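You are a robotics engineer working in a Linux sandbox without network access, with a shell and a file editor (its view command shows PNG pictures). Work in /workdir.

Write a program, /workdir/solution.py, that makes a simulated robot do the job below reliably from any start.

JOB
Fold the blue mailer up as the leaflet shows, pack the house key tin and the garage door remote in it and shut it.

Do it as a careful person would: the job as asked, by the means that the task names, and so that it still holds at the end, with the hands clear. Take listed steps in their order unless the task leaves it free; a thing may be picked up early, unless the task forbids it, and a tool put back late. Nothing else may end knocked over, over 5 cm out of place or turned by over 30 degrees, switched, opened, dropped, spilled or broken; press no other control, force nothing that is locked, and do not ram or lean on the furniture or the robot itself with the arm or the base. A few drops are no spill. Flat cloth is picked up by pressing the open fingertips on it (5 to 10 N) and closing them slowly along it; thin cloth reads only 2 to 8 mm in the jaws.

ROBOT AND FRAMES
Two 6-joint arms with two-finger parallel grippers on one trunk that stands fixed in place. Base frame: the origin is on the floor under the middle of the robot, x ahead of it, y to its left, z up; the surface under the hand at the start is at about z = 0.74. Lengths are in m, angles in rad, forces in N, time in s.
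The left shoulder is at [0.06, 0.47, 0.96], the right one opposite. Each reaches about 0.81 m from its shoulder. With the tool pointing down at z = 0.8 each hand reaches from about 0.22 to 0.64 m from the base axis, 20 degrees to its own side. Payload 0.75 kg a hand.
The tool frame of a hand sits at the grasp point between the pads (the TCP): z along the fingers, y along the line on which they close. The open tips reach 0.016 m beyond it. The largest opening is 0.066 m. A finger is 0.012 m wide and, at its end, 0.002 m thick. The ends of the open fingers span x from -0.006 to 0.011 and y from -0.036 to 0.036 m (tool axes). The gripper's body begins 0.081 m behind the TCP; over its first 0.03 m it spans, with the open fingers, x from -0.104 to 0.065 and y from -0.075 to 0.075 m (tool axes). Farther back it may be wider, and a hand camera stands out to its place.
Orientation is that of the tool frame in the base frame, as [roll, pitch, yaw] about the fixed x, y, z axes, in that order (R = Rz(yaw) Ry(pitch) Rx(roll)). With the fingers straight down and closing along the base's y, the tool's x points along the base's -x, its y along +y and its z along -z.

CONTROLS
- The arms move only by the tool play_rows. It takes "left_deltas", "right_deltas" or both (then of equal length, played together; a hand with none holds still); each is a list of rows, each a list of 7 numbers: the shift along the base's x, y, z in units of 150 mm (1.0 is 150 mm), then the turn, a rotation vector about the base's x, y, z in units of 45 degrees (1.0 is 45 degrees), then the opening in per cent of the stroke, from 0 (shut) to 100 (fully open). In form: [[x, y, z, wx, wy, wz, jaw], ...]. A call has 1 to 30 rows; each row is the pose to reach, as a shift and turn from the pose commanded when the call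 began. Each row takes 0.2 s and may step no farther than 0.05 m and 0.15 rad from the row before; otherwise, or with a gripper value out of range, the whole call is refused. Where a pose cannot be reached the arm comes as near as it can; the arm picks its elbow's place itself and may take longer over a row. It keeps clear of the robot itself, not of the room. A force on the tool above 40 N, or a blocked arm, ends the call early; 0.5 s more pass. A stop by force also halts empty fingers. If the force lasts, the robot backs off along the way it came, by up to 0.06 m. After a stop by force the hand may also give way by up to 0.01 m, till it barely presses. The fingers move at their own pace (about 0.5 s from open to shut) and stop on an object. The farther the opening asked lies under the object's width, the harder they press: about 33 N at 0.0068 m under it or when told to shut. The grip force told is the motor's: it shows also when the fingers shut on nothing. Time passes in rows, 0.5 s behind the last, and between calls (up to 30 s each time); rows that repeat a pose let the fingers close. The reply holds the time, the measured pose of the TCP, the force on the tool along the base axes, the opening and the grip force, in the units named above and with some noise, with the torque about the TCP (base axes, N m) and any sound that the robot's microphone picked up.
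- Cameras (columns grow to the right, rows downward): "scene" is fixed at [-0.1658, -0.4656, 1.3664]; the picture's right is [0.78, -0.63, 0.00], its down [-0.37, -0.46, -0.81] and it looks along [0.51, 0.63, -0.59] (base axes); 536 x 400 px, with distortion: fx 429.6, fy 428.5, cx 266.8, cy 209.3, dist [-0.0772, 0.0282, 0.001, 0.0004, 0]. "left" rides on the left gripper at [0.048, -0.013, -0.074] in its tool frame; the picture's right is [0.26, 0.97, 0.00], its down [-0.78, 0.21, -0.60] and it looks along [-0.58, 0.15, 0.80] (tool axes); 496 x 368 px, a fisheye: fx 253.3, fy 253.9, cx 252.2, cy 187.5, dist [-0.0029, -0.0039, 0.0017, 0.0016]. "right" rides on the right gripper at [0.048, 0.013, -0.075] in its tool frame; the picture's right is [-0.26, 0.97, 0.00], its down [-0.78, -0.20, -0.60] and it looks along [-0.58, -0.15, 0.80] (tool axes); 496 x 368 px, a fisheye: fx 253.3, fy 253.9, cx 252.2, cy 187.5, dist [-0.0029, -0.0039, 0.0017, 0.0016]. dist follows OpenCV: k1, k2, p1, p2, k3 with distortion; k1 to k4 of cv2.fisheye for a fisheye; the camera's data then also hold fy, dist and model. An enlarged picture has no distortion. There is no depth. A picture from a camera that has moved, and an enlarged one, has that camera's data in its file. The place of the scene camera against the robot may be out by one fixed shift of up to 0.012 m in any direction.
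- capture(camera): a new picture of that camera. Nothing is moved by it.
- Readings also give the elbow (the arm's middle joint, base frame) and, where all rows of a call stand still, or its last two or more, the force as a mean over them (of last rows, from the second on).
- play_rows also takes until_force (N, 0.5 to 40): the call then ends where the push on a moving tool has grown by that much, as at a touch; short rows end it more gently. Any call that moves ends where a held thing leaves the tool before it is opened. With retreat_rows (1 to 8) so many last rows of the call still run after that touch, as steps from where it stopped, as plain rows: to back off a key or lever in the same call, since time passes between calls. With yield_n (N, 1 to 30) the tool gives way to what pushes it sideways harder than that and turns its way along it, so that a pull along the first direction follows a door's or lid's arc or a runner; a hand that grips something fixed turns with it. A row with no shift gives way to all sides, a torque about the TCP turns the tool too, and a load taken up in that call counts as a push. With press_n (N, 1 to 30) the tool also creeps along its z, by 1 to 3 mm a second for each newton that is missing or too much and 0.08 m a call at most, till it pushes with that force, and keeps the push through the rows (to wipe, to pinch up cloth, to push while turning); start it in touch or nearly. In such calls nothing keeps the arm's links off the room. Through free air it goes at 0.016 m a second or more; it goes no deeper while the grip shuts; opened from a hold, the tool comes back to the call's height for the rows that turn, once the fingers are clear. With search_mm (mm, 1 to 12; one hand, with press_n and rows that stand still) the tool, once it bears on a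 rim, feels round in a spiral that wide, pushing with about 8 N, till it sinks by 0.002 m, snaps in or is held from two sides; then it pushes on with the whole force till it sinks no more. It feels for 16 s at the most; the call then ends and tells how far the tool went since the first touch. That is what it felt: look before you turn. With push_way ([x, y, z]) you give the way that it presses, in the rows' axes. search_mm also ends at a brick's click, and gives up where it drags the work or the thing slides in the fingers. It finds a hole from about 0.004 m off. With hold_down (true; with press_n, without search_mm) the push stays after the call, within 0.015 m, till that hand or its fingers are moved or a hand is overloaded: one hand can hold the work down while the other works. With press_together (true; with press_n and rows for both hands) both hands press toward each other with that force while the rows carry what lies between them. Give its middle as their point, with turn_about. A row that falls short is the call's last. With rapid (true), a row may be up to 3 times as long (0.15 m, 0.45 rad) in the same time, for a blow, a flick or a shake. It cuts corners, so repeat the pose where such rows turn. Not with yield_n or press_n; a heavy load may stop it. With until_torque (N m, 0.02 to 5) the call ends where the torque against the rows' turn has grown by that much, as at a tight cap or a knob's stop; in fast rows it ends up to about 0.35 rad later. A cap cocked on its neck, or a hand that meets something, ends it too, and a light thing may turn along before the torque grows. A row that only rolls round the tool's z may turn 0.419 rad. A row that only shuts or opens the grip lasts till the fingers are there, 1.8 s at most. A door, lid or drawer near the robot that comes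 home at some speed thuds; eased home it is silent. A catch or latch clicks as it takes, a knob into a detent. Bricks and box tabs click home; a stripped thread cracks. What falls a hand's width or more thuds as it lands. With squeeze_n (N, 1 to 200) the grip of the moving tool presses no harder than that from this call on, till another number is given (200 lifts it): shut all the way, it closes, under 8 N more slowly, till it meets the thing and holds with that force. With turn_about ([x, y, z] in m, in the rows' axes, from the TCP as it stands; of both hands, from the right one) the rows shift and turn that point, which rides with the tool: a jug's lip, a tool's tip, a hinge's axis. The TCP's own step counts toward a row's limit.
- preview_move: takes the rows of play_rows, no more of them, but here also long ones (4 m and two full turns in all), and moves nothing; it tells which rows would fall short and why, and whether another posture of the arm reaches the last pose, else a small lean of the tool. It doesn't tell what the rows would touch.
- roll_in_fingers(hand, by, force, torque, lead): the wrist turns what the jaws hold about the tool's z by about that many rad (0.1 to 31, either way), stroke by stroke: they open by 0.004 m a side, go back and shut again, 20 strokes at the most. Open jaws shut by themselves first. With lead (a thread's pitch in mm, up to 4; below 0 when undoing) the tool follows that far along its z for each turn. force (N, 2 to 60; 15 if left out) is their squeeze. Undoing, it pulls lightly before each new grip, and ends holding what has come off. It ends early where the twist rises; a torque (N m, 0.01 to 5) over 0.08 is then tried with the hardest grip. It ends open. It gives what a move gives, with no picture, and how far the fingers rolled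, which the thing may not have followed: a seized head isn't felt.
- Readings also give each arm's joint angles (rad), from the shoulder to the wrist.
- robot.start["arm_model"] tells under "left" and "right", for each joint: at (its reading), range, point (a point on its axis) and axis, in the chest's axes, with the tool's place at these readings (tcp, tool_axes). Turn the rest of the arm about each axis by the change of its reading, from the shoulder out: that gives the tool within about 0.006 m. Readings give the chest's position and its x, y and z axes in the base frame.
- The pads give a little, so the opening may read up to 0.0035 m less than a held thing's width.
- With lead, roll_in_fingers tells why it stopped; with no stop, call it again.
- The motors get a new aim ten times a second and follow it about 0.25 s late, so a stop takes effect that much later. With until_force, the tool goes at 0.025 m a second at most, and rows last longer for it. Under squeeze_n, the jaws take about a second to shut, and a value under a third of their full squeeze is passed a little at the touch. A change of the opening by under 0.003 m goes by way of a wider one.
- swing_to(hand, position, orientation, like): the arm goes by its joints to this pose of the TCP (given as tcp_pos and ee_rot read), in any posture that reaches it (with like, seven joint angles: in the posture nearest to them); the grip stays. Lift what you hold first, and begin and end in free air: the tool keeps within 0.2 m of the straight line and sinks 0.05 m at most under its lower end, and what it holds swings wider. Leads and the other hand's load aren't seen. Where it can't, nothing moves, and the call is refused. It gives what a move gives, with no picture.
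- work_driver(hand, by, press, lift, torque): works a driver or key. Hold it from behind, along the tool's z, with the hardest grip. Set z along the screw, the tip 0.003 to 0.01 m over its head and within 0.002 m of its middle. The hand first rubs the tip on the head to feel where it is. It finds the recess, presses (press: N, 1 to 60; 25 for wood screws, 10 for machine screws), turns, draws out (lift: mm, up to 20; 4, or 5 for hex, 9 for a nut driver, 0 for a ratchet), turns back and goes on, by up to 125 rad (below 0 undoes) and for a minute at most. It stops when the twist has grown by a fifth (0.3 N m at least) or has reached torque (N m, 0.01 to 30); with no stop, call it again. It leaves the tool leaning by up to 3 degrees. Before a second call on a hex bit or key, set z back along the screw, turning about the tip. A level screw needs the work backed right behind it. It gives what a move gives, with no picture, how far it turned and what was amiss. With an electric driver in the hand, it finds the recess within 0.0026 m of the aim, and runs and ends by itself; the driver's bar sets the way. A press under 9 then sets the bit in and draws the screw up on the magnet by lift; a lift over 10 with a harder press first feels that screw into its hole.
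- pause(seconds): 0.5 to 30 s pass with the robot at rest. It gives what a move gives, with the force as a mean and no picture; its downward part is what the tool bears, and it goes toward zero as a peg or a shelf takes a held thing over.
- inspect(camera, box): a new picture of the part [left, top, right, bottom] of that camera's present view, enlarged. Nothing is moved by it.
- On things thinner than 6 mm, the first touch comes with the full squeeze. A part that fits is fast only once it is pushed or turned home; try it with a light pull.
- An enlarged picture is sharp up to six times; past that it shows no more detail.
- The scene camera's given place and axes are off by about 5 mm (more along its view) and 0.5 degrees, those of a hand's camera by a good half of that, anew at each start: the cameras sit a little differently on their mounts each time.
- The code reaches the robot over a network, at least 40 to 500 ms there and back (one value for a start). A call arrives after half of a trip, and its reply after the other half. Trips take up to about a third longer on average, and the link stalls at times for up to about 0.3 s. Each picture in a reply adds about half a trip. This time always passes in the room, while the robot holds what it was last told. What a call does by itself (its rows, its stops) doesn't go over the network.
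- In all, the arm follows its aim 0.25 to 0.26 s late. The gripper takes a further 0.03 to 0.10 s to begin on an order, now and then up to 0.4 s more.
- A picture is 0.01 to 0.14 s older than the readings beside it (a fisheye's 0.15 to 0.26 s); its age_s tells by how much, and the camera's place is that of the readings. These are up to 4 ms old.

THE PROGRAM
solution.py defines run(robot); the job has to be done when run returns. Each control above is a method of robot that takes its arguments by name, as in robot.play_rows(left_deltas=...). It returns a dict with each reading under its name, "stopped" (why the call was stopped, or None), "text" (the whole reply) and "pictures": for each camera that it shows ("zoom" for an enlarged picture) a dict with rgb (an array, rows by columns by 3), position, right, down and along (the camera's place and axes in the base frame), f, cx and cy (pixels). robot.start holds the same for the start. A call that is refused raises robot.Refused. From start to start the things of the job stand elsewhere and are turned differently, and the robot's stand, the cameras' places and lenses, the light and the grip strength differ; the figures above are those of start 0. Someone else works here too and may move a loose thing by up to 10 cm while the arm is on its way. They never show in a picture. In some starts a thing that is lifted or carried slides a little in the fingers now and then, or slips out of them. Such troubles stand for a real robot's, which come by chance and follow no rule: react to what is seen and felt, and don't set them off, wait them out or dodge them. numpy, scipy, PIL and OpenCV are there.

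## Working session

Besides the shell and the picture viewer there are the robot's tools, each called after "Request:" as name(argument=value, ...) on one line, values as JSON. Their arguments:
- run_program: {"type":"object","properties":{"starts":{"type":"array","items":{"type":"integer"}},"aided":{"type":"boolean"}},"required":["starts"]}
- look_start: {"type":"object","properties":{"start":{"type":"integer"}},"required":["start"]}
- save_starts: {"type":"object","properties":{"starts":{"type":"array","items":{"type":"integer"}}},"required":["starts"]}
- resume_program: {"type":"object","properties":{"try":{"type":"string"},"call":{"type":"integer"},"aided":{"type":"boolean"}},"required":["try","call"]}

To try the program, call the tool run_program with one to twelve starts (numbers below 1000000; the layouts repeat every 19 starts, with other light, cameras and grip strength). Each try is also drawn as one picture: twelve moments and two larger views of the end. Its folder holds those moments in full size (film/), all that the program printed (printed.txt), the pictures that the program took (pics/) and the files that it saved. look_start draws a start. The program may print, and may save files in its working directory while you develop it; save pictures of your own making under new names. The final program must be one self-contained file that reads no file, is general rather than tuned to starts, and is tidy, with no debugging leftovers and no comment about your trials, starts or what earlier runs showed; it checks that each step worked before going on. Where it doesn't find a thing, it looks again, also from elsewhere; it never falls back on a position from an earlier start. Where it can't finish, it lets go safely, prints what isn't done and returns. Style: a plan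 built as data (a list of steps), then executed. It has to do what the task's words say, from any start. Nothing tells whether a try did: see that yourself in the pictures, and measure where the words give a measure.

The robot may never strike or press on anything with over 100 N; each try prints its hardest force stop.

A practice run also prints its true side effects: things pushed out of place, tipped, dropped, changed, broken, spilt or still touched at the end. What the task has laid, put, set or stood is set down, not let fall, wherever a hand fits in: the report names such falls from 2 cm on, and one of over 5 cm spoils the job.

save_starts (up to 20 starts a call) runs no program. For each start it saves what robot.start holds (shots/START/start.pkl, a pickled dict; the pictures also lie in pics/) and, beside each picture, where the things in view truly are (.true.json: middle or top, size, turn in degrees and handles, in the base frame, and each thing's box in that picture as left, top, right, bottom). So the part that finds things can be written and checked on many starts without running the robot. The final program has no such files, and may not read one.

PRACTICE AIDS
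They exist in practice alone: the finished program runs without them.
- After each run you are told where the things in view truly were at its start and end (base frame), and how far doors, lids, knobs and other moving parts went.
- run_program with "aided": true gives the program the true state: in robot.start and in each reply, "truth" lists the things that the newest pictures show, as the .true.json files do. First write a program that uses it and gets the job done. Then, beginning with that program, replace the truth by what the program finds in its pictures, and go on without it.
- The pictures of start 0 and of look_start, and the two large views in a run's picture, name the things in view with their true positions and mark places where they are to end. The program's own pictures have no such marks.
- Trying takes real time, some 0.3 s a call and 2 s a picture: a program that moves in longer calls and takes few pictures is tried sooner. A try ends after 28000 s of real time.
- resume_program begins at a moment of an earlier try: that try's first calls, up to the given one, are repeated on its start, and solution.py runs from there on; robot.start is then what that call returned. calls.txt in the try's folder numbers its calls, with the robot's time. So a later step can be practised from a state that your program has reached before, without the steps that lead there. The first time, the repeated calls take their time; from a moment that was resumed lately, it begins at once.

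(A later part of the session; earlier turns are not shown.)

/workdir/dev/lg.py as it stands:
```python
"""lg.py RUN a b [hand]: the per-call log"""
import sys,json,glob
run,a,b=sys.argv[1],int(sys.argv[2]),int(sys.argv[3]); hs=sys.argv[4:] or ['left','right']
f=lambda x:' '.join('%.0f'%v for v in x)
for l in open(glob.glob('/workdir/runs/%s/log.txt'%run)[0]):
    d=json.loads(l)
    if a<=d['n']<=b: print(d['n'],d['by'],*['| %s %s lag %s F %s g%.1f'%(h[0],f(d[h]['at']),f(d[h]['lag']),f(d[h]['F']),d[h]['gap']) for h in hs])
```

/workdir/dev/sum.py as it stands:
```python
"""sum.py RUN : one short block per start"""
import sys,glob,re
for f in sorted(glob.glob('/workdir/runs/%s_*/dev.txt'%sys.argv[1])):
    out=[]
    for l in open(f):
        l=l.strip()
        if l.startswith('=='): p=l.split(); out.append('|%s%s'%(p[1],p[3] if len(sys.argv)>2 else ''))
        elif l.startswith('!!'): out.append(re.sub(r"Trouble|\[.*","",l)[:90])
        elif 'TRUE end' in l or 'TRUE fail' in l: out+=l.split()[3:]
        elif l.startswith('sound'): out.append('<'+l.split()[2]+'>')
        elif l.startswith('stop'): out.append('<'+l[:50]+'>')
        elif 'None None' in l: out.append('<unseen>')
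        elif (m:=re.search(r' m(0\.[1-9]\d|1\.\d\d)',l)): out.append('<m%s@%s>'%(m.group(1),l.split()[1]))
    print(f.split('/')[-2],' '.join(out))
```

Request:
run_program(starts=[11,1,7,14,4,16], aided=true)

```text
start 11: the program ran to its end; ended at 669 s after 328 calls; force stops 0; side effects: none; picture: runs/066_start11/film.png
truly, at the start (base frame, m): blue mailer middle [0.37, 0.053, 0.741], turned -97.0 degrees; house key tin middle [0.443, 0.358, 0.748], turned 157.0 degrees; blue mailer inside top [0.373, 0.052, 0.743], turned -97.0 degrees; garage door remote middle [0.381, -0.262, 0.748], turned -5.0 degrees; blue mailer right wall top middle [0.353, -0.091, 0.741], turned to -0.0 degrees (shut 90.0, open 0.0); blue mailer right outer wall middle [0.356, -0.059, 0.741], turned to -0.0 degrees (shut 90.0, open 0.0); blue mailer right inner wall middle [0.349, -0.122, 0.741], turned to -0.0 degrees (shut 90.0, open 0.0); blue mailer right front ear middle [0.284, -0.038, 0.741], turned to -0.0 degrees (shut 90.0, open 0.0); blue mailer right back ear middle [0.431, -0.055, 0.741], turned to 0.0 degrees (shut 90.0, open 0.0); blue mailer front wall middle [0.295, 0.062, 0.741], turned to 0.0 degrees (shut 90.0, open 0.0); blue mailer back wall middle [0.445, 0.044, 0.741], turned to -0.0 degrees (shut 90.0, open 0.0); blue mailer right lid wing middle [0.507, -0.057, 0.741], turned to 0.0 degrees (shut 90.0, open 0.0); blue mailer lid middle [0.518, 0.035, 0.741], turned to -0.0 degrees (shut 90.0, open 0.0); blue mailer left front ear middle [0.308, 0.161, 0.741], turned to -0.0 degrees (shut 90.0, open 0.0); blue mailer left outer wall middle [0.383, 0.164, 0.741], turned to -0.0 degrees (shut 90.0, open 0.0); blue mailer left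 wall top middle [0.387, 0.197, 0.741], turned to -0.0 degrees (shut 90.0, open 0.0)
truly, at the end (base frame, m): blue mailer middle [0.382, 0.023, 0.741], turned -85.0 degrees; house key tin middle [0.443, 0.358, 0.748], turned 157.0 degrees; blue mailer inside top [0.386, 0.023, 0.743], turned -85.0 degrees; garage door remote middle [0.379, -0.31, 0.748], turned 9.0 degrees; blue mailer right wall top middle [0.393, -0.097, 0.79], turned to 27.1 degrees (shut 90.0, open 0.0); blue mailer right inner wall middle [0.39, -0.07, 0.798], turned to 91.9 degrees (shut 90.0, open 0.0); blue mailer left front ear middle [0.344, 0.105, 0.771], turned to 72.6 degrees (shut 90.0, open 0.0); blue mailer right front ear middle [0.36, -0.063, 0.771], turned to 81.4 degrees (shut 90.0, open 0.0); blue mailer left back ear middle [0.411, 0.113, 0.773], turned to 67.7 degrees (shut 90.0, open 0.0); blue mailer right outer wall middle [0.391, -0.079, 0.764], turned to 51.3 degrees (shut 90.0, open 0.0); blue mailer front wall middle [0.333, 0.018, 0.77], turned to 84.5 degrees (shut 90.0, open 0.0); blue mailer right back ear middle [0.426, -0.06, 0.773], turned to 72.7 degrees (shut 90.0, open 0.0); blue mailer left outer wall middle [0.372, 0.135, 0.742], turned to 0.4 degrees (shut 90.0, open 0.0); blue mailer left lid wing middle [0.481, 0.125, 0.805], turned to 0.9 degrees (shut 90.0, open 0.0); blue mailer left wall top middle [0.369, 0.167, 0.742], turned to 1.0 degrees (shut 90.0, open 0.0); blue mailer left inner wall middle [0.366, 0.198, 0.743], turned to 1.0 degrees (shut 90.0, open 0.0)
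truly, parts that move: blue mailer right wall top turns from 90 (shut) to 0 (open) degrees: -0 at the start, -41.7 to 68.4 on the way, 27.1 at the end; blue mailer right outer wall turns from 90 (shut) to 0 (open) degrees: -0 at the start, -0 to 91.2 on the way, 51.3 at the end; blue mailer right inner wall turns from 90 (shut) to 0 (open) degrees: -0 at the start, -0 to 156.1 on the way, 91.9 at the end; blue mailer right front ear turns from 90 (shut) to 0 (open) degrees: -0 at the start, -40.5 to 146.1 on the way, 81.4 at the end; blue mailer right back ear turns from 90 (shut) to 0 (open) degrees: 0 at the start, -60.6 to 140.1 on the way, 72.7 at the end; blue mailer front wall turns from 90 (shut) to 0 (open) degrees: 0 at the start, -1.8 to 150.1 on the way, 84.5 at the end; blue mailer back wall turns from 90 (shut) to 0 (open) degrees: -0 at the start, -0.6 to 157.6 on the way, 72.6 at the end; blue mailer right lid wing turns from 90 (shut) to 0 (open) degrees: 0 at the start, 0 to 13.5 on the way, 1 at the end
Could not fold the right side: the right tab has not clicked home
Could not fold the right side: the right tab has not clicked home
Could not fold the right side: the right tab has not clicked home
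Not done: fold the right side; fold the left side; pack the tin; pack the remote; fold the wings in; tuck the flap in and shut the lid
t 668.9

start 1: the program ran to its end; ended at 600 s after 315 calls; force stops 0; side effects: none; picture: runs/066_start1/film.png
truly, at the start (base frame, m): blue mailer middle [0.414, 0.057, 0.742], turned -152.0 degrees; house key tin middle [0.474, 0.298, 0.748], turned 161.0 degrees; blue mailer inside top [0.416, 0.053, 0.743], turned -152.0 degrees; garage door remote middle [0.366, -0.28, 0.748], turned -37.0 degrees; blue mailer right back ear middle [0.36, -0.055, 0.742], turned to -0.0 degrees (shut 90.0, open 0.0); blue mailer right lid wing middle [0.402, -0.118, 0.742], turned to -0.0 degrees (shut 90.0, open 0.0); blue mailer left front ear middle [0.468, 0.169, 0.742], turned to -0.0 degrees (shut 90.0, open 0.0); blue mailer right wall top middle [0.286, -0.011, 0.742], turned to -0.0 degrees (shut 90.0, open 0.0); blue mailer right inner wall middle [0.258, -0.026, 0.742], turned to -0.0 degrees (shut 90.0, open 0.0); blue mailer front wall middle [0.379, 0.123, 0.742], turned to -0.0 degrees (shut 90.0, open 0.0); blue mailer right outer wall middle [0.315, 0.004, 0.742], turned to -0.1 degrees (shut 90.0, open 0.0); blue mailer lid middle [0.484, -0.075, 0.742], turned to -0.0 degrees (shut 90.0, open 0.0); blue mailer back wall middle [0.449, -0.01, 0.742], turned to -0.1 degrees (shut 90.0, open 0.0); blue mailer left outer wall middle [0.513, 0.109, 0.742], turned to -0.0 degrees (shut 90.0, open 0.0); blue mailer tuck flap middle [0.517, -0.137, 0.742], turned to 0.0 degrees (shut 90.0, open 0.0); blue mailer left wall top middle [0.542, 0.125, 0.742], turned to -0.0 degrees (shut 90.0, open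 0.0)
truly, at the end (base frame, m): blue mailer middle [0.379, 0.021, 0.741], turned -85.0 degrees; house key tin middle [0.474, 0.298, 0.748], turned 161.0 degrees; blue mailer inside top [0.383, 0.021, 0.743], turned -85.0 degrees; garage door remote middle [0.366, -0.28, 0.748], turned -37.0 degrees; blue mailer right wall top middle [0.39, -0.099, 0.79], turned to 26.1 degrees (shut 90.0, open 0.0); blue mailer right inner wall middle [0.388, -0.072, 0.798], turned to 93.1 degrees (shut 90.0, open 0.0); blue mailer left front ear middle [0.34, 0.103, 0.771], turned to 73.7 degrees (shut 90.0, open 0.0); blue mailer right front ear middle [0.357, -0.065, 0.771], turned to 80.2 degrees (shut 90.0, open 0.0); blue mailer right outer wall middle [0.388, -0.08, 0.764], turned to 51.4 degrees (shut 90.0, open 0.0); blue mailer left back ear middle [0.408, 0.111, 0.773], turned to 68.3 degrees (shut 90.0, open 0.0); blue mailer right back ear middle [0.423, -0.061, 0.773], turned to 72.6 degrees (shut 90.0, open 0.0); blue mailer front wall middle [0.329, 0.016, 0.77], turned to 82.9 degrees (shut 90.0, open 0.0); blue mailer left lid wing middle [0.478, 0.123, 0.806], turned to 0.9 degrees (shut 90.0, open 0.0); blue mailer left outer wall middle [0.368, 0.133, 0.742], turned to 0.4 degrees (shut 90.0, open 0.0); blue mailer left wall top middle [0.365, 0.165, 0.742], turned to 1.0 degrees (shut 90.0, open 0.0); blue mailer left inner wall middle [0.362, 0.196, 0.743], turned to 1.1 degrees (shut 90.0, open 0.0)
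truly, parts that move: blue mailer right back ear turns from 90 (shut) to 0 (open) degrees: -0 at the start, -59.8 to 138.6 on the way, 72.6 at the end; blue mailer right lid wing turns from 90 (shut) to 0 (open) degrees: -0 at the start, -0 to 12.7 on the way, 1 at the end; blue mailer left front ear turns from 90 (shut) to 0 (open) degrees: -0 at the start, -29.5 to 146.3 on the way, 73.7 at the end; blue mailer right wall top turns from 90 (shut) to 0 (open) degrees: -0 at the start, -55.1 to 67.3 on the way, 26.1 at the end; blue mailer right inner wall turns from 90 (shut) to 0 (open) degrees: -0 at the start, -0 to 161.6 on the way, 93.1 at the end; blue mailer front wall turns from 90 (shut) to 0 (open) degrees: -0 at the start, -1.1 to 147.7 on the way, 82.9 at the end; blue mailer right outer wall turns from 90 (shut) to 0 (open) degrees: -0.1 at the start, -1.3 to 91.3 on the way, 51.4 at the end; blue mailer lid turns from 90 (shut) to 0 (open) degrees: -0 at the start, -108.9 to 1 on the way, -61 at the end
Could not fold the right side: the right tab has not clicked home
Could not fold the right side: the right tab has not clicked home
Could not fold the right side: the right tab has not clicked home
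Not done: fold the right side; fold the left side; pack the tin; pack the remote; fold the wings in; tuck the flap in and shut the lid
t 600.4

start 7: the program ran to its end; ended at 636 s after 322 calls; force stops 1, the hardest at 40 N; side effects: none; picture: runs/066_start7/film.png
truly, at the start (base frame, m): blue mailer middle [0.357, 0.106, 0.742], turned -113.0 degrees; house key tin middle [0.491, 0.293, 0.75], turned -102.0 degrees; blue mailer inside top [0.361, 0.104, 0.743], turned -113.0 degrees; garage door remote middle [0.457, -0.238, 0.748], turned 4.0 degrees; blue mailer right inner wall middle [0.288, -0.056, 0.742], turned to -0.0 degrees (shut 90.0, open 0.0); blue mailer right wall top middle [0.3, -0.028, 0.742], turned to -0.0 degrees (shut 90.0, open 0.0); blue mailer right back ear middle [0.386, -0.015, 0.741], turned to 0.0 degrees (shut 90.0, open 0.0); blue mailer right outer wall middle [0.313, 0.002, 0.742], turned to -0.0 degrees (shut 90.0, open 0.0); blue mailer right lid wing middle [0.458, -0.039, 0.741], turned to 0.0 degrees (shut 90.0, open 0.0); blue mailer left inner wall middle [0.427, 0.268, 0.742], turned to -0.0 degrees (shut 90.0, open 0.0); blue mailer right front ear middle [0.25, 0.043, 0.742], turned to -0.0 degrees (shut 90.0, open 0.0); blue mailer left wall top middle [0.415, 0.239, 0.742], turned to -0.0 degrees (shut 90.0, open 0.0); blue mailer left outer wall middle [0.402, 0.209, 0.742], turned to 0.0 degrees (shut 90.0, open 0.0); blue mailer back wall middle [0.427, 0.076, 0.741], turned to 0.0 degrees (shut 90.0, open 0.0); blue mailer left front ear middle [0.329, 0.227, 0.742], turned to -0.0 degrees (shut 90.0, open 0.0); blue mailer left back ear middle [0.465, 0.168, 0.741], turned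 to 0.0 degrees (shut 90.0, open 0.0)
truly, at the end (base frame, m): blue mailer middle [0.383, 0.007, 0.765], turned -84.0 degrees; house key tin middle [0.419, 0.418, 0.748], turned -11.0 degrees; garage door remote middle [0.375, -0.306, 0.748], turned 9.0 degrees; blue mailer left front ear middle [0.363, 0.091, 0.805], turned to 73.4 degrees (shut 90.0, open 0.0); blue mailer right front ear middle [0.38, -0.077, 0.804], turned to 81.5 degrees (shut 90.0, open 0.0); blue mailer right inner wall middle [0.421, -0.083, 0.815], turned to 90.3 degrees (shut 90.0, open 0.0); blue mailer right wall top middle [0.419, -0.11, 0.807], turned to 25.6 degrees (shut 90.0, open 0.0); blue mailer front wall middle [0.354, 0.004, 0.814], turned to 84.4 degrees (shut 90.0, open 0.0); blue mailer right outer wall middle [0.404, -0.093, 0.784], turned to 51.5 degrees (shut 90.0, open 0.0); blue mailer left outer wall middle [0.372, 0.119, 0.766], turned to 1.1 degrees (shut 90.0, open 0.0); blue mailer left wall top middle [0.369, 0.151, 0.766], turned to 1.1 degrees (shut 90.0, open 0.0); blue mailer left inner wall middle [0.367, 0.183, 0.768], turned to 1.2 degrees (shut 90.0, open 0.0); blue mailer left back ear middle [0.42, 0.098, 0.775], turned to 71.1 degrees (shut 90.0, open 0.0); blue mailer right back ear middle [0.436, -0.073, 0.774], turned to 75.0 degrees (shut 90.0, open 0.0); blue mailer left lid wing middle [0.496, 0.112, 0.771], turned to 0.9 degrees (shut 90.0, open 0.0); blue mailer back wall middle [0.443, 0.013, 0.762], turned to 75.8 degrees (shut 90.0, open 0.0)
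truly, parts that move: blue mailer right inner wall turns from 90 (shut) to 0 (open) degrees: -0 at the start, -0 to 154.8 on the way, 90.3 at the end; blue mailer right wall top turns from 90 (shut) to 0 (open) degrees: -0 at the start, -40 to 70.5 on the way, 25.6 at the end; blue mailer right back ear turns from 90 (shut) to 0 (open) degrees: 0 at the start, -62.4 to 142.7 on the way, 75 at the end; blue mailer right outer wall turns from 90 (shut) to 0 (open) degrees: -0 at the start, -0.1 to 91.2 on the way, 51.5 at the end; blue mailer right lid wing turns from 90 (shut) to 0 (open) degrees: 0 at the start, 0 to 14.8 on the way, 1 at the end; blue mailer left inner wall turns from 90 (shut) to 0 (open) degrees: -0 at the start, -0 to 4.6 on the way, 1.2 at the end; blue mailer right front ear turns from 90 (shut) to 0 (open) degrees: -0 at the start, -36.1 to 149.3 on the way, 81.5 at the end; blue mailer left wall top turns from 90 (shut) to 0 (open) degrees: -0 at the start, -0.1 to 5.3 on the way, 1.1 at the end
Could not fold the right side: the right tab has not clicked home
Could not fold the right side: stopped in row 1 (right hand): the force on the tool passed its limit at 40 N (the readings are from after the stop); the commanded pose is now the measured one
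Could not fold the right side: the mailer does not look as it should
Not done: fold the right side; fold the left side; pack the tin; pack the remote; fold the wings in; tuck the flap in and shut the lid
t 634.4

start 14: the program ran to its end; ended at 272 s after 127 calls; force stops 0; side effects: none; picture: runs/066_start14/film.png
truly, at the start (base frame, m): blue mailer middle [0.412, 0.165, 0.742], turned -74.0 degrees; house key tin middle [0.389, 0.427, 0.748], turned 95.0 degrees; blue mailer inside top [0.416, 0.167, 0.743], turned -74.0 degrees; garage door remote middle [0.373, -0.275, 0.748], turned -129.0 degrees; blue mailer left back ear middle [0.456, 0.282, 0.742], turned to 0.0 degrees (shut 90.0, open 0.0); blue mailer left wall top middle [0.372, 0.305, 0.742], turned to -0.0 degrees (shut 90.0, open 0.0); blue mailer left inner wall middle [0.364, 0.335, 0.742], turned to -0.0 degrees (shut 90.0, open 0.0); blue mailer left outer wall middle [0.381, 0.274, 0.742], turned to -0.0 degrees (shut 90.0, open 0.0); blue mailer left lid wing middle [0.53, 0.295, 0.742], turned to -0.0 degrees (shut 90.0, open 0.0); blue mailer back wall middle [0.485, 0.186, 0.742], turned to -0.0 degrees (shut 90.0, open 0.0); blue mailer left front ear middle [0.313, 0.242, 0.742], turned to -0.0 degrees (shut 90.0, open 0.0); blue mailer lid middle [0.556, 0.206, 0.742], turned to -0.0 degrees (shut 90.0, open 0.0); blue mailer right front ear middle [0.368, 0.049, 0.742], turned to -0.0 degrees (shut 90.0, open 0.0); blue mailer tuck flap middle [0.623, 0.225, 0.742], turned to 0.0 degrees (shut 90.0, open 0.0); blue mailer front wall middle [0.339, 0.145, 0.742], turned to -0.0 degrees (shut 90.0, open 0.0); blue mailer right wall top middle [0.451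, 0.026, 0.742], turned to -0.0 degrees (shut 90.0, open 0.0)
truly, at the end (base frame, m): blue mailer middle [0.399, 0.012, 0.742], turned -90.0 degrees; house key tin middle [0.423, 0.423, 0.748], turned 170.0 degrees; blue mailer inside top [0.403, 0.012, 0.743], turned -90.0 degrees; garage door remote middle [0.373, -0.275, 0.748], turned -129.0 degrees; blue mailer right front ear middle [0.343, -0.088, 0.767], turned to -13.0 degrees (shut 90.0, open 0.0); blue mailer left front ear middle [0.337, 0.109, 0.766], turned to -28.1 degrees (shut 90.0, open 0.0); blue mailer left outer wall middle [0.399, 0.124, 0.742], turned to 0.0 degrees (shut 90.0, open 0.0); blue mailer right outer wall middle [0.399, -0.101, 0.742], turned to 0.0 degrees (shut 90.0, open 0.0); blue mailer front wall middle [0.347, 0.011, 0.77], turned to 78.2 degrees (shut 90.0, open 0.0); blue mailer left wall top middle [0.399, 0.156, 0.742], turned to 0.5 degrees (shut 90.0, open 0.0); blue mailer right wall top middle [0.399, -0.133, 0.742], turned to 0.9 degrees (shut 90.0, open 0.0); blue mailer left inner wall middle [0.399, 0.188, 0.742], turned to -0.0 degrees (shut 90.0, open 0.0); blue mailer right inner wall middle [0.399, -0.165, 0.743], turned to 1.0 degrees (shut 90.0, open 0.0); blue mailer left back ear middle [0.473, 0.112, 0.742], turned to 0.3 degrees (shut 90.0, open 0.0); blue mailer right back ear middle [0.473, -0.088, 0.742], turned to 1.3 degrees (shut 90.0, open 0.0); blue mailer back wall middle [0.475, 0.012, 0.741], turned to 0.0 degrees (shut 90.0, open 0.0)
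truly, parts that move: blue mailer left back ear turns from 90 (shut) to 0 (open) degrees: 0 at the start, 0 to 0.3 on the way, 0.3 at the end; blue mailer left wall top turns from 90 (shut) to 0 (open) degrees: -0 at the start, -0 to 0.6 on the way, 0.5 at the end; blue mailer left inner wall turns from 90 (shut) to 0 (open) degrees: -0 at the start, -0 to -0 on the way, -0 at the end; blue mailer left outer wall turns from 90 (shut) to 0 (open) degrees: -0 at the start, -1.7 to 0.6 on the way, 0 at the end; blue mailer left lid wing turns from 90 (shut) to 0 (open) degrees: -0 at the start, -0 to -0 on the way, -0 at the end; blue mailer back wall turns from 90 (shut) to 0 (open) degrees: -0 at the start, -0 to 2.6 on the way, 0 at the end; blue mailer left front ear turns from 90 (shut) to 0 (open) degrees: -0 at the start, -85.1 to 0.2 on the way, -28.1 at the end; blue mailer lid turns from 90 (shut) to 0 (open) degrees: -0 at the start, -0 to 0.5 on the way, -0 at the end
Could not fold the back wall up: the right hand cannot reach [409. -48.  57.] (joints [ 36.  85.   1.  43. 116. -34.])
Could not fold the back wall up: the right hand cannot reach [409. -47.  56.] (joints [ 36.  85.   1.  44. 116. -34.])
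Could not fold the back wall up: the right hand cannot reach [413. -47.  52.] (joints [ 35.  87.  -1.  46. 119. -33.])
Not done: fold the back wall up; fold the left back ear in; fold the left front ear in; fold the right back ear in; fold the right front ear in; fold the right side; fold the left side; pack the tin; pack the remote; fold the wings in; tuck the flap in and shut the lid
t 269.0

start 4: the program ran to its end; ended at 466 s after 243 calls; force stops 0; side effects: none; picture: runs/066_start4/film.png
truly, at the start (base frame, m): blue mailer middle [0.388, -0.001, 0.742], turned -45.0 degrees; house key tin middle [0.447, 0.299, 0.748], turned 156.0 degrees; blue mailer inside top [0.391, 0.002, 0.743], turned -45.0 degrees; garage door remote middle [0.399, -0.26, 0.748], turned -177.0 degrees; blue mailer right front ear middle [0.406, -0.124, 0.742], turned to -0.0 degrees (shut 90.0, open 0.0); blue mailer right outer wall middle [0.467, -0.081, 0.742], turned to -0.0 degrees (shut 90.0, open 0.0); blue mailer right wall top middle [0.49, -0.104, 0.742], turned to -0.0 degrees (shut 90.0, open 0.0); blue mailer front wall middle [0.335, -0.054, 0.742], turned to -0.0 degrees (shut 90.0, open 0.0); blue mailer right inner wall middle [0.512, -0.126, 0.742], turned to -0.0 degrees (shut 90.0, open 0.0); blue mailer left lid wing middle [0.429, 0.17, 0.742], turned to -0.0 degrees (shut 90.0, open 0.0); blue mailer left back ear middle [0.371, 0.122, 0.742], turned to 0.0 degrees (shut 90.0, open 0.0); blue mailer right back ear middle [0.511, -0.02, 0.742], turned to -0.0 degrees (shut 90.0, open 0.0); blue mailer left wall top middle [0.287, 0.102, 0.742], turned to -0.0 degrees (shut 90.0, open 0.0); blue mailer left inner wall middle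 [0.264, 0.125, 0.742], turned to -0.0 degrees (shut 90.0, open 0.0); blue mailer left outer wall middle [0.309, 0.079, 0.742], turned to -0.0 degrees (shut 90.0, open 0.0); blue mailer left front ear middle [0.265, 0.018, 0.742], turned to -0.0 degrees (shut 90.0, open 0.0)
truly, at the end (base frame, m): blue mailer middle [0.405, -0.009, 0.741], turned -91.0 degrees; house key tin middle [0.447, 0.299, 0.748], turned 156.0 degrees; blue mailer inside top [0.409, -0.009, 0.743], turned -91.0 degrees; garage door remote middle [0.386, -0.302, 0.748], turned -170.0 degrees; blue mailer left front ear middle [0.348, 0.091, 0.767], turned to -12.4 degrees (shut 90.0, open 0.0); blue mailer right front ear middle [0.342, -0.106, 0.766], turned to -26.7 degrees (shut 90.0, open 0.0); blue mailer left outer wall middle [0.406, 0.104, 0.742], turned to 0.0 degrees (shut 90.0, open 0.0); blue mailer front wall middle [0.351, -0.008, 0.769], turned to 75.1 degrees (shut 90.0, open 0.0); blue mailer right outer wall middle [0.404, -0.121, 0.742], turned to 0.1 degrees (shut 90.0, open 0.0); blue mailer right back ear middle [0.478, -0.11, 0.742], turned to 0.3 degrees (shut 90.0, open 0.0); blue mailer left wall top middle [0.407, 0.136, 0.742], turned to 0.9 degrees (shut 90.0, open 0.0); blue mailer left inner wall middle [0.407, 0.167, 0.743], turned to 1.0 degrees (shut 90.0, open 0.0); blue mailer right wall top middle [0.404, -0.154, 0.742], turned to 0.3 degrees (shut 90.0, open 0.0); blue mailer back wall middle [0.481, -0.01, 0.742], turned to 0.0 degrees (shut 90.0, open 0.0); blue mailer right inner wall middle [0.403, -0.185, 0.742], turned to 0.0 degrees (shut 90.0, open 0.0); blue mailer right lid wing middle [0.553, -0.103, 0.742], turned to 0.2 degrees (shut 90.0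, open 0.0)
truly, parts that move: blue mailer right front ear turns from 90 (shut) to 0 (open) degrees: -0 at the start, -88.6 to 0.1 on the way, -26.7 at the end; blue mailer right outer wall turns from 90 (shut) to 0 (open) degrees: -0 at the start, -3.5 to 0.6 on the way, 0.1 at the end; blue mailer right wall top turns from 90 (shut) to 0 (open) degrees: -0 at the start, -0 to 0.4 on the way, 0.3 at the end; blue mailer front wall turns from 90 (shut) to 0 (open) degrees: -0 at the start, -1.9 to 148 on the way, 75.1 at the end; blue mailer right inner wall turns from 90 (shut) to 0 (open) degrees: -0 at the start, -0 to -0 on the way, 0 at the end; blue mailer left lid wing turns from 90 (shut) to 0 (open) degrees: -0 at the start, -0 to 2.1 on the way, 1.3 at the end; blue mailer left back ear turns from 90 (shut) to 0 (open) degrees: 0 at the start, 0 to 1.4 on the way, 1.3 at the end; blue mailer right back ear turns from 90 (shut) to 0 (open) degrees: -0 at the start, -0 to 0.3 on the way, 0.3 at the end
Could not fold the front wall up: the front wall has not stayed up
Could not fold the front wall up: the front wall has not stayed up
Could not fold the back wall up: the front wall is not between the fingers
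Could not fold the back wall up: the front wall is not between the fingers
Could not fold the back wall up: the front wall is not between the fingers
Not done: fold the back wall up; fold the left back ear in; fold the left front ear in; fold the right back ear in; fold the right front ear in; fold the right side; fold the left side; pack the tin; pack the remote; fold the wings in; tuck the flap in and shut the lid
t 465.4

start 16: the program ran to its end; ended at 619 s after 296 calls; force stops 1, the hardest at 40 N; side effects: none; picture: runs/066_start16/film.png
truly, at the start (base frame, m): blue mailer middle [0.407, 0.115, 0.742], turned -139.0 degrees; house key tin middle [0.452, 0.313, 0.748], turned -60.0 degrees; blue mailer inside top [0.409, 0.112, 0.743], turned -139.0 degrees; garage door remote middle [0.322, -0.259, 0.748], turned -159.0 degrees; blue mailer front wall middle [0.357, 0.172, 0.742], turned to -0.0 degrees (shut 90.0, open 0.0); blue mailer left front ear middle [0.433, 0.237, 0.742], turned to -0.0 degrees (shut 90.0, open 0.0); blue mailer right back ear middle [0.38, -0.006, 0.742], turned to -0.0 degrees (shut 90.0, open 0.0); blue mailer right lid wing middle [0.435, -0.058, 0.742], turned to -0.0 degrees (shut 90.0, open 0.0); blue mailer right inner wall middle [0.274, -0.001, 0.742], turned to -0.0 degrees (shut 90.0, open 0.0); blue mailer right wall top middle [0.298, 0.02, 0.742], turned to -0.0 degrees (shut 90.0, open 0.0); blue mailer right outer wall middle [0.322, 0.041, 0.742], turned to -0.0 degrees (shut 90.0, open 0.0); blue mailer left outer wall middle [0.491, 0.189, 0.742], turned to -0.0 degrees (shut 90.0, open 0.0); blue mailer right front ear middle [0.283, 0.105, 0.742], turned to -0.0 degrees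 (shut 90.0, open 0.0); blue mailer left wall top middle [0.516, 0.211, 0.742], turned to -0.0 degrees (shut 90.0, open 0.0); blue mailer back wall middle [0.457, 0.058, 0.742], turned to -0.0 degrees (shut 90.0, open 0.0); blue mailer lid middle [0.505, 0.003, 0.742], turned to -0.0 degrees (shut 90.0, open 0.0)
truly, at the end (base frame, m): blue mailer middle [0.353, 0.02, 0.766], turned -80.0 degrees; house key tin middle [0.416, 0.419, 0.748], turned -10.0 degrees; blue mailer inside top [0.357, 0.02, 0.766], turned -80.0 degrees; garage door remote middle [0.382, -0.304, 0.748], turned -170.0 degrees; blue mailer left front ear middle [0.328, 0.101, 0.809], turned to 76.7 degrees (shut 90.0, open 0.0); blue mailer right front ear middle [0.357, -0.065, 0.808], turned to 78.6 degrees (shut 90.0, open 0.0); blue mailer right inner wall middle [0.402, -0.068, 0.82], turned to 69.0 degrees (shut 90.0, open 0.0); blue mailer right wall top middle [0.399, -0.094, 0.807], turned to 35.1 degrees (shut 90.0, open 0.0); blue mailer right outer wall middle [0.382, -0.078, 0.785], turned to 51.1 degrees (shut 90.0, open 0.0); blue mailer front wall middle [0.325, 0.015, 0.818], turned to 80.9 degrees (shut 90.0, open 0.0); blue mailer left outer wall middle [0.334, 0.131, 0.767], turned to 1.0 degrees (shut 90.0, open 0.0); blue mailer left wall top middle [0.329, 0.163, 0.768], turned to 1.2 degrees (shut 90.0, open 0.0); blue mailer left back ear middle [0.384, 0.114, 0.774], turned to 68.5 degrees (shut 90.0, open 0.0); blue mailer left inner wall middle [0.324, 0.194, 0.77], turned to 1.3 degrees (shut 90.0, open 0.0); blue mailer right back ear middle [0.413, -0.056, 0.774], turned to 74.7 degrees (shut 90.0, open 0.0); blue mailer back wall middle [0.412, 0.03, 0.762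], turned to 75.6 degrees (shut 90.0, open 0.0)
truly, parts that move: blue mailer front wall turns from 90 (shut) to 0 (open) degrees: -0 at the start, -0 to 150.6 on the way, 80.9 at the end; blue mailer left front ear turns from 90 (shut) to 0 (open) degrees: -0 at the start, -89.3 to 150.5 on the way, 76.7 at the end; blue mailer right back ear turns from 90 (shut) to 0 (open) degrees: -0 at the start, -59.5 to 139.5 on the way, 74.7 at the end; blue mailer right lid wing turns from 90 (shut) to 0 (open) degrees: -0 at the start, -0 to 12.7 on the way, 1.1 at the end; blue mailer right inner wall turns from 90 (shut) to 0 (open) degrees: -0 at the start, -0 to 119.6 on the way, 69 at the end; blue mailer right wall top turns from 90 (shut) to 0 (open) degrees: -0 at the start, -0.4 to 67.9 on the way, 35.1 at the end; blue mailer right outer wall turns from 90 (shut) to 0 (open) degrees: -0 at the start, -0.1 to 90.4 on the way, 51.1 at the end; blue mailer left outer wall turns from 90 (shut) to 0 (open) degrees: -0 at the start, -2.1 to 10.3 on the way, 1 at the end
Could not fold the right side: stopped in row 1 (right hand): the force on the tool passed its limit at 40 N (the readings are from after the stop); the commanded pose is now the measured one
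Could not fold the right side: the mailer does not look as it should
Could not fold the right side: the mailer does not look as it should
Not done: fold the right side; fold the left side; pack the tin; pack the remote; fold the wings in; tuck the flap in and shut the lid
t 617.1
```

```bash
cd /workdir; python3 dev/sum.py 066 n; echo; grep -A22 '== 3' runs/066_start4/dev.txt | cut -c1-150 | head -32; grep -A12 '== 3' runs/066_start14/dev.txt | cut -c1-150; n=$(grep -m1 '== 9' runs/066_start1/dev.txt | sed 's/.*#\([0-9]*\).*/\1/'); python3 dev/lg.py 066_start1 $((n+5)) $((n+17));  n=$(grep -m1 '== 9' runs/066_start16/dev.txt | sed 's/.*#\([0-9]*\).*/\1/'); python3 dev/lg.py 066_start16 $((n+5)) $((n+17))
```

```text
066_start1 |0#1 |1#35 |2#38 |3#41 front=82 LFE=-11 RFE=-26 |4#95 back=89 front=94 lid=-56 RBE=-33 |5#134 back=81 front=90 LBE=69 |6#153 LFE=74 |7#164 back=78 RBE=70 |8#195 RFE=75 |9#206 !! ('the right tab has not clicked home')  lid=-60 RFE=86 RI=93 RT=-18 |9#233 <stop #260 stopped in row 14 (right hand): the held> !! ('the right tab has not clicked home')  back=73 RBE=73 RT=25 |9#275 !! ('the right tab has not clicked home') 
066_start11 |0#1 |1#35 |2#38 |3#56 front=78 LFE=-31 RFE=-17 |4#109 back=89 front=95 lid=-59 RBE=-34 |5#148 back=78 front=90 LBE=68 |6#167 LFE=74 |7#178 RBE=71 |8#209 RFE=75 |9#220 !! ('the right tab has not clicked home')  RFE=86 RI=92 RT=-8 |9#247 !! ('the right tab has not clicked home')  back=74 RT=26 |9#288 !! ('the right tab has not clicked home')  RO=51
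066_start14 |0#1 |1#35 |2#53 |3#56 front=78 LFE=-28 RFE=-13 |4#110 !! ('the right hand cannot reach  |4#116 !! ('the right hand cannot reach  |4#122 !! ('the right hand cannot reach 
066_start16 |0#1 |1#35 |2#53 |3#71 front=79 LFE=-29 RFE=-19 |4#136 back=89 front=95 lid=-58 RBE=-33 |5#175 back=77 front=90 LBE=69 |6#194 LFE=77 |7#205 RBE=71 |8#236 RFE=75 |9#247 <stop #259 stopped in row 1 (right hand): the force> !! ('stopped in row 1 (right hand): the force on the tool passed its limit at 40 N (the re RBE=90 RFE=90 RI=116 RO=90 RT=59 |9#269 <m0.35@v26> <m0.37@v27> <m0.35@v28> !! ('the mailer does not look as it should')  front=81 RBE=75 RFE=79 RI=69 RO=51 RT=35 |9#283 <m0.36@v29> <m0.36@v30> <m0.38@v31> !! ('the mailer does not look as it should') 
066_start4 |0#1 |1#35 |2#38 |3#56 !! ('the front wall has not stayed up')  |3#109 !! ('the front wall has not stayed up')  |3#151 front=75 LFE=-12 RFE=-27 |4#193 <m0.10@v17> !! ('the front wall is not between the fingers')  |4#210 <m0.10@v19> !! ('the front wall is not between the fingers')  |4#227 <m0.10@v21> !! ('the front wall is not between the fingers') 
066_start7 |0#1 |1#35 |2#53 |3#71 front=80 LFE=-31 RFE=-15 |4#135 back=90 front=96 lid=-57 RBE=-35 |5#174 back=78 front=90 LBE=72 |6#193 LFE=74 |7#204 RBE=72 |8#235 RFE=76 |9#246 !! ('the right tab has not clicked home')  LO=4 lid=-61 RFE=86 RI=91 RT=-5 |9#273 <stop #299 stopped in row 1 (right hand): the force> !! ('stopped in row 1 (right hand): the force on the tool passed its limit at 40 N (the re LO=0 RBE=90 RFE=90 RI=119 RO=90 RT=59 |9#309 <m0.27@v30> <m0.28@v31> <m0.28@v32> !! ('the mailer does not look as it should')  front=84 RBE=75 RFE=82 RI=90 RO=52 RT=26

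== 3 fold_front #56 t129
#60 v6 drag m0.01 384 2 45
#71 v7 drag m0.00 387 -5 3
#84 v8 front_gaps m0.01 387 -8 1 LFE=-5 RFE=-33 z=13 roll=-4 pitch=2
#107 v9 fold_front m0.00 391 -5 2 front=2 LFE=-0 RFE=0
!! Trouble('the front wall has not stayed up') [('fold_front', 897), ('require', 716)]
#108 TRUE fail3 
== 3 fold_front #109 t236
#113 v10 drag m0.00 391 -6 2
#126 v11 front_gaps m0.01 393 -7 -0 LFE=-6 RFE=-31 z=12 roll=-4 pitch=1
#149 v12 fold_front m0.01 397 -6 0 front=1 LFE=-0 RFE=0
!! Trouble('the front wall has not stayed up') [('fold_front', 897), ('require', 716)]
#150 TRUE fail3 
== 3 fold_front #151 t318
#155 v13 drag m0.00 396 -6 0
#168 v14 front_gaps m0.01 398 -8 -1 LFE=-5 RFE=-31 z=12 roll=-4 pitch=1
#191 v15 fold_front m0.01 401 -6 -0 front=122(75) LFE=-32(-12) RFE=-50(-27)
#192 TRUE end3 front=75 LFE=-12 RFE=-27
== 4 fold_back #193 t399
#197 v16 hold m0.01 400 -6 -0 front=121(75) LFE=-33(-12) RFE=-50(-27)
#201 v17 hold m0.10 400 -6 -0 front=121(75) LFE=-33(-12) RFE=-50(-27)
!! Trouble('the front wall is not between the fingers') [('fold_back', 946), ('hold', 920), ('pinch', 901)]
#204 TRUE fail4 
== 4 fold_back #210 t421
#214 v18 hold m0.02 400 -6 -0 front=118(75) LFE=-33(-12) RFE=-51(-27)
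#218 v19 hold m0.10 400 -6 -0 front=118(75) LFE=-33(-12) RFE=-51(-27)
!! Trouble('the front wall is not between the fingers') [('fold_back', 946), ('hold', 920), ('pinch', 901)]
#221 TRUE fail4 
== 4 fold_back #227 t444
#231 v20 hold m0.01 400 -6 -0 front=120(75) LFE=-33(-12) RFE=-51(-27)
#235 v21 hold m0.10 400 -6 -0 front=120(75) LFE=-33(-12) RFE=-51(-27)
!! Trouble('the front wall is not between the fingers') [('fold_back', 946), ('hold', 920), ('pinch', 901)]
== 3 fold_front #56 t140
#60 v6 drag m0.01 414 163 15
#72 v7 drag m0.01 398 7 1
#85 v8 front_gaps m0.02 400 11 3 LFE=-32 RFE=-6 z=13 roll=4 pitch=2
#108 v9 fold_front m0.02 401 9 -0 front=128(78) LFE=-13(-28) RFE=-31(-13)
#109 TRUE end3 front=78 LFE=-28 RFE=-13
== 4 fold_back #110 t254
#114 v10 hold m0.03 402 9 -0 front=134(78) LFE=-13(-28) RFE=-31(-13)
!! Trouble('the right hand cannot reach [409. -48.  57.] (joints [ 36.  85.   1.  43. 116. -34.])') [('fold_back', 946), ('hold', 916), ('swing', 381)
#115 TRUE fail4 
== 4 fold_back #116 t260
#120 v11 hold m0.03 401 9 -0 front=135(78) LFE=-13(-28) RFE=-31(-13)
!! Trouble('the right hand cannot reach [409. -47.  56.] (joints [ 36.  85.   1.  44. 116. -34.])') [('fold_back', 946), ('hold', 916), ('swing', 381)
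211 lift_side | l -47 47 34 lag 1 0 0 F -4 3 3 g1.7 | r 13 -149 60 lag -1 2 -8 F -2 -2 0 g0.0
212 fold_side | l -46 47 34 lag 1 0 -0 F -3 5 4 g1.7 | r 14 -68 52 lag 0 -1 -5 F -5 -5 3 g45.2
213 fold_side | l -46 47 34 lag 1 -0 -0 F -2 3 3 g1.7 | r 12 -74 16 lag -2 -0 -7 F -5 -4 1 g27.0
214 fold_side | l -46 47 34 lag 2 0 -0 F -3 8 8 g1.8 | r 16 -80 16 lag 2 -6 -7 F -4 -9 4 g8.9
215 fold_side | l -47 47 34 lag 1 -0 -0 F -0 2 4 g1.7 | r 13 -80 16 lag -1 -3 -7 F 3 3 -4 g8.6
216 fold_side | l -46 46 34 lag 1 -1 0 F -0 3 4 g1.8 | r 15 -81 16 lag 1 -2 -4 F -5 -8 5 g8.7
217 fold_side | l -46 46 34 lag 1 -0 -0 F -0 4 4 g1.8 | r 17 -81 3 lag 3 -2 -18 F -9 -11 20 g10.0
218 fold_side | l -46 46 34 lag 2 -0 -0 F -1 5 7 g1.8 | r 19 -81 3 lag 2 -0 0 F -6 -9 22 g20.2
219 fold_side | l -46 47 34 lag 2 -0 0 F -2 8 10 g1.8 | r 15 -81 62 lag 7 -13 -20 F 3 -12 2 g4.9
220 fold_side | l -44 48 34 lag 4 2 0 F -4 15 15 g2.3 | r 23 -77 63 lag 15 -11 -3 F 4 -23 -0 g4.8
221 fold_side | l -43 51 33 lag 5 4 -1 F -2 16 15 g2.8 | r 32 -72 60 lag 24 -6 -6 F -2 -28 14 g4.0
222 fold_side | l -52 46 34 lag -4 -1 0 F -6 8 16 g2.8 | r -14 -88 71 lag -28 12 -39 F 8 -2 -9 g4.0
223 fold_side | l -50 45 34 lag -2 -2 0 F -2 2 4 g1.8 | r -69 -134 180 lag -8 10 10 F -1 -0 -3 g65.4
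252 lift_side | l -45 46 35 lag 1 -0 0 F -3 4 3 g2.1 | r 10 -150 63 lag -4 1 -5 F -3 -3 0 g0.0
253 fold_side | l -45 45 35 lag 2 -1 0 F -2 4 3 g2.0 | r 13 -68 53 lag -1 -2 -3 F -4 -4 3 g45.1
254 fold_side | l -45 45 34 lag 1 -1 0 F -1 4 5 g2.0 | r 12 -75 18 lag -2 -2 -5 F -4 -5 3 g26.9
255 fold_side | l -44 46 34 lag 2 -1 -0 F -2 7 7 g2.1 | r 16 -81 18 lag 2 -8 -5 F -3 -9 7 g8.9
256 fold_side | l -44 45 34 lag 2 -1 0 F -0 2 4 g2.1 | r 15 -80 18 lag 1 -3 -5 F 7 4 2 g8.5
257 fold_side | l -44 45 34 lag 2 -1 -0 F 0 4 4 g2.1 | r 14 -82 18 lag 0 -3 -3 F -5 -8 6 g8.7
258 fold_side | l -44 45 34 lag 2 -1 -0 F -1 4 6 g2.1 | r 16 -82 2 lag 2 -3 -18 F -10 -14 21 g10.0
259 fold_side | l -44 45 34 lag 2 -1 -0 F -1 2 5 g2.0 | r 18 -81 3 lag 2 1 1 F 2 3 5 g16.7
261 let_go | l -44 45 34 lag 2 -1 -0 F -0 1 -1 g29.8 | r 17 -81 3 lag -0 -0 0 F 1 2 1 g16.7
262 let_go | l -39 69 94 lag 5 -1 5 F 3 -4 -1 g29.8 | r 17 -81 3 lag -0 -0 0 F 1 2 2 g16.7
263 withdraw | l -39 71 94 lag -0 2 -0 F 2 -2 -1 g49.8 | r 17 -81 3 lag -0 -0 0 F 1 2 1 g16.7
264 withdraw | l -39 91 140 lag 0 0 0 F 2 -3 -1 g49.8 | r 17 -82 4 lag -1 -1 1 F 1 0 2 g16.7
```

```bash
cd /workdir; python3 dev/lg.py 066_start4 86 99; echo; python3 dev/lg.py 066_start4 170 183; echo; python3 dev/lg.py 066_start1 72 85
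```

```text
86 fold_front | l 48 91 97 lag -2 1 -3 F -6 3 -1 g0.0 | r -105 -105 142 lag -1 -0 1 F 2 1 -2 g66.0
87 fold_front | l 48 90 97 lag 0 -0 0 F -5 2 2 g0.0 | r -78 -46 81 lag -1 -1 -1 F -1 -4 -0 g66.0
88 fold_front | l 49 90 97 lag 1 -0 0 F -4 3 0 g0.0 | r -82 -47 32 lag 0 -2 -1 F 0 1 1 g66.0
89 fold_front | l 49 90 97 lag 1 -0 0 F -3 2 1 g0.0 | r -63 -45 21 lag -1 0 0 F 0 1 0 g66.0
90 fold_front | l 22 5 56 lag -0 0 -2 F -5 5 1 g0.0 | r -63 -45 21 lag -1 -0 -0 F 0 1 2 g66.0
91 fold_front | l 22 4 31 lag -0 -1 1 F -3 4 2 g0.0 | r -63 -45 20 lag -1 -0 -1 F 0 -0 2 g66.0
92 fold_front | l 22 6 11 lag 0 1 1 F -5 5 3 g0.0 | r -63 -46 20 lag -0 -1 -1 F 1 1 1 g66.0
93 fold_front | l 26 2 6 lag 4 -3 -4 F -6 8 14 g0.0 | r -63 -47 19 lag -1 -2 -2 F 1 -1 0 g66.0
94 fold_front | l 27 2 5 lag 0 -0 -1 F -6 6 13 g0.0 | r -67 -47 19 lag -1 -2 -2 F -0 2 -2 g66.0
95 take_up_play | l 27 1 5 lag 1 -1 -1 F -7 7 15 g0.0 | r -69 -48 18 lag -3 -3 -3 F 1 2 -2 g65.9
96 fold_front | l 28 0 5 lag 2 -2 -1 F -4 5 15 g0.0 | r 1 -44 36 lag 0 1 -1 F -2 -3 1 g27.4
97 fold_front | l 29 0 4 lag 3 -2 -1 F -2 5 15 g0.0 | r 13 -31 7 lag 12 15 -30 F -6 -7 16 g27.9
98 fold_front | l 29 -0 5 lag 3 -2 -1 F -2 4 14 g0.0 | r -54 -49 40 lag -3 -4 -8 F 3 4 -1 g27.5
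99 take_up_play | l 29 2 5 lag 2 -0 -1 F 7 -8 5 g0.0 | r -54 -49 40 lag -0 -0 0 F 3 4 -3 g27.5

170 fold_front | l 48 92 96 lag -2 2 -4 F -5 2 0 g0.0 | r -102 -108 142 lag -0 -0 2 F 1 1 -1 g65.6
171 fold_front | l 48 92 96 lag 1 -0 0 F -6 4 -0 g0.0 | r -78 -46 80 lag -0 -1 -2 F -2 -4 1 g65.6
172 fold_front | l 49 92 96 lag 1 -0 0 F -5 2 0 g0.0 | r -82 -46 32 lag -0 -1 -1 F -1 0 2 g65.6
173 fold_front | l 49 92 96 lag 1 -0 1 F -4 3 1 g0.0 | r -63 -45 21 lag -0 -0 0 F 0 -0 2 g65.7
174 fold_front | l 20 5 57 lag -2 0 -1 F -5 4 1 g0.0 | r -62 -46 21 lag -0 -1 -0 F 1 1 1 g65.6
175 fold_front | l 23 5 32 lag 1 -0 2 F -4 3 1 g0.0 | r -63 -46 21 lag -0 -1 -0 F 0 -1 1 g65.6
176 fold_front | l 24 4 11 lag 2 -1 1 F -2 3 2 g0.0 | r -63 -46 20 lag -1 -1 -1 F 0 -0 1 g65.7
177 fold_front | l 27 -1 5 lag 5 -6 -5 F -6 8 14 g0.0 | r -63 -46 19 lag -1 -2 -2 F -1 -0 -1 g65.7
178 fold_front | l 27 -1 5 lag 0 -0 -0 F -4 6 13 g0.0 | r -66 -48 18 lag 1 -2 -3 F 1 3 -2 g65.6
179 take_up_play | l 28 -1 4 lag 0 -0 -1 F -5 6 14 g0.0 | r -68 -48 19 lag -2 -3 -2 F 1 3 -3 g65.7
180 fold_front | l 34 0 4 lag 7 1 -1 F -2 8 15 g0.0 | r -2 -41 40 lag -3 4 3 F -6 -4 5 g28.5
181 fold_front | l 34 0 4 lag 7 1 -1 F -2 7 16 g0.0 | r 10 -39 24 lag 8 6 -13 F -6 -8 12 g28.5
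182 fold_front | l 34 0 4 lag 7 1 -1 F 1 4 16 g0.0 | r -54 -46 40 lag -3 -1 -8 F 4 4 -2 g28.0
183 take_up_play | l 31 2 5 lag 4 3 -0 F 10 -5 6 g0.0 | r -55 -46 40 lag -0 0 0 F 2 4 -2 g28.0

72 fold_front | l 48 92 93 lag -2 2 -7 F -7 3 0 g0.0 | r -94 -110 142 lag -0 -1 0 F 3 2 -1 g66.2
73 fold_front | l 49 92 93 lag 1 -0 0 F -7 3 0 g0.0 | r -76 -48 81 lag 1 -3 -2 F -1 -5 1 g66.2
74 fold_front | l 49 92 93 lag 1 -0 0 F -5 2 1 g0.0 | r -83 -46 32 lag -1 -0 -0 F 1 -0 2 g66.2
75 fold_front | l 50 92 93 lag 1 -0 0 F -5 2 1 g0.0 | r -63 -47 21 lag -1 -2 -0 F -0 0 2 g66.2
76 fold_front | l 21 6 57 lag -1 1 -1 F -6 4 2 g0.0 | r -63 -48 20 lag -1 -2 -1 F -1 -1 1 g66.2
77 fold_front | l 23 3 32 lag 1 -2 2 F -3 2 3 g0.0 | r -63 -48 20 lag -1 -3 -2 F 1 -0 1 g66.2
78 fold_front | l 22 7 11 lag -0 2 1 F 3 -2 3 g0.0 | r -63 -48 19 lag -1 -3 -2 F 1 -1 1 g66.2
79 fold_front | l 24 6 5 lag 2 1 -5 F -7 6 17 g0.0 | r -64 -48 18 lag -1 -3 -3 F -0 -0 3 g65.6
80 fold_front | l 24 6 4 lag 0 -0 -0 F -6 5 15 g0.0 | r -68 -48 18 lag -1 -3 -3 F -0 -0 -2 g65.8
81 take_up_play | l 24 5 4 lag 0 -0 -0 F -6 5 14 g0.0 | r -69 -48 18 lag -2 -3 -3 F 0 1 -2 g65.7
82 fold_front | l 29 7 4 lag 5 1 -1 F -4 4 14 g0.0 | r -3 -43 37 lag -4 3 -0 F -3 1 5 g28.1
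83 fold_front | l 29 7 4 lag 6 1 -1 F -3 4 15 g0.0 | r 5 -44 23 lag 4 2 -14 F -6 -11 15 g27.9
84 fold_front | l 29 7 4 lag 5 1 -0 F -2 4 14 g0.0 | r -51 -43 41 lag 0 3 -7 F 3 5 -2 g27.6
85 take_up_play | l 28 7 5 lag 4 2 -0 F 9 -5 5 g0.0 | r -52 -43 41 lag -0 0 0 F 3 4 -2 g27.6
```

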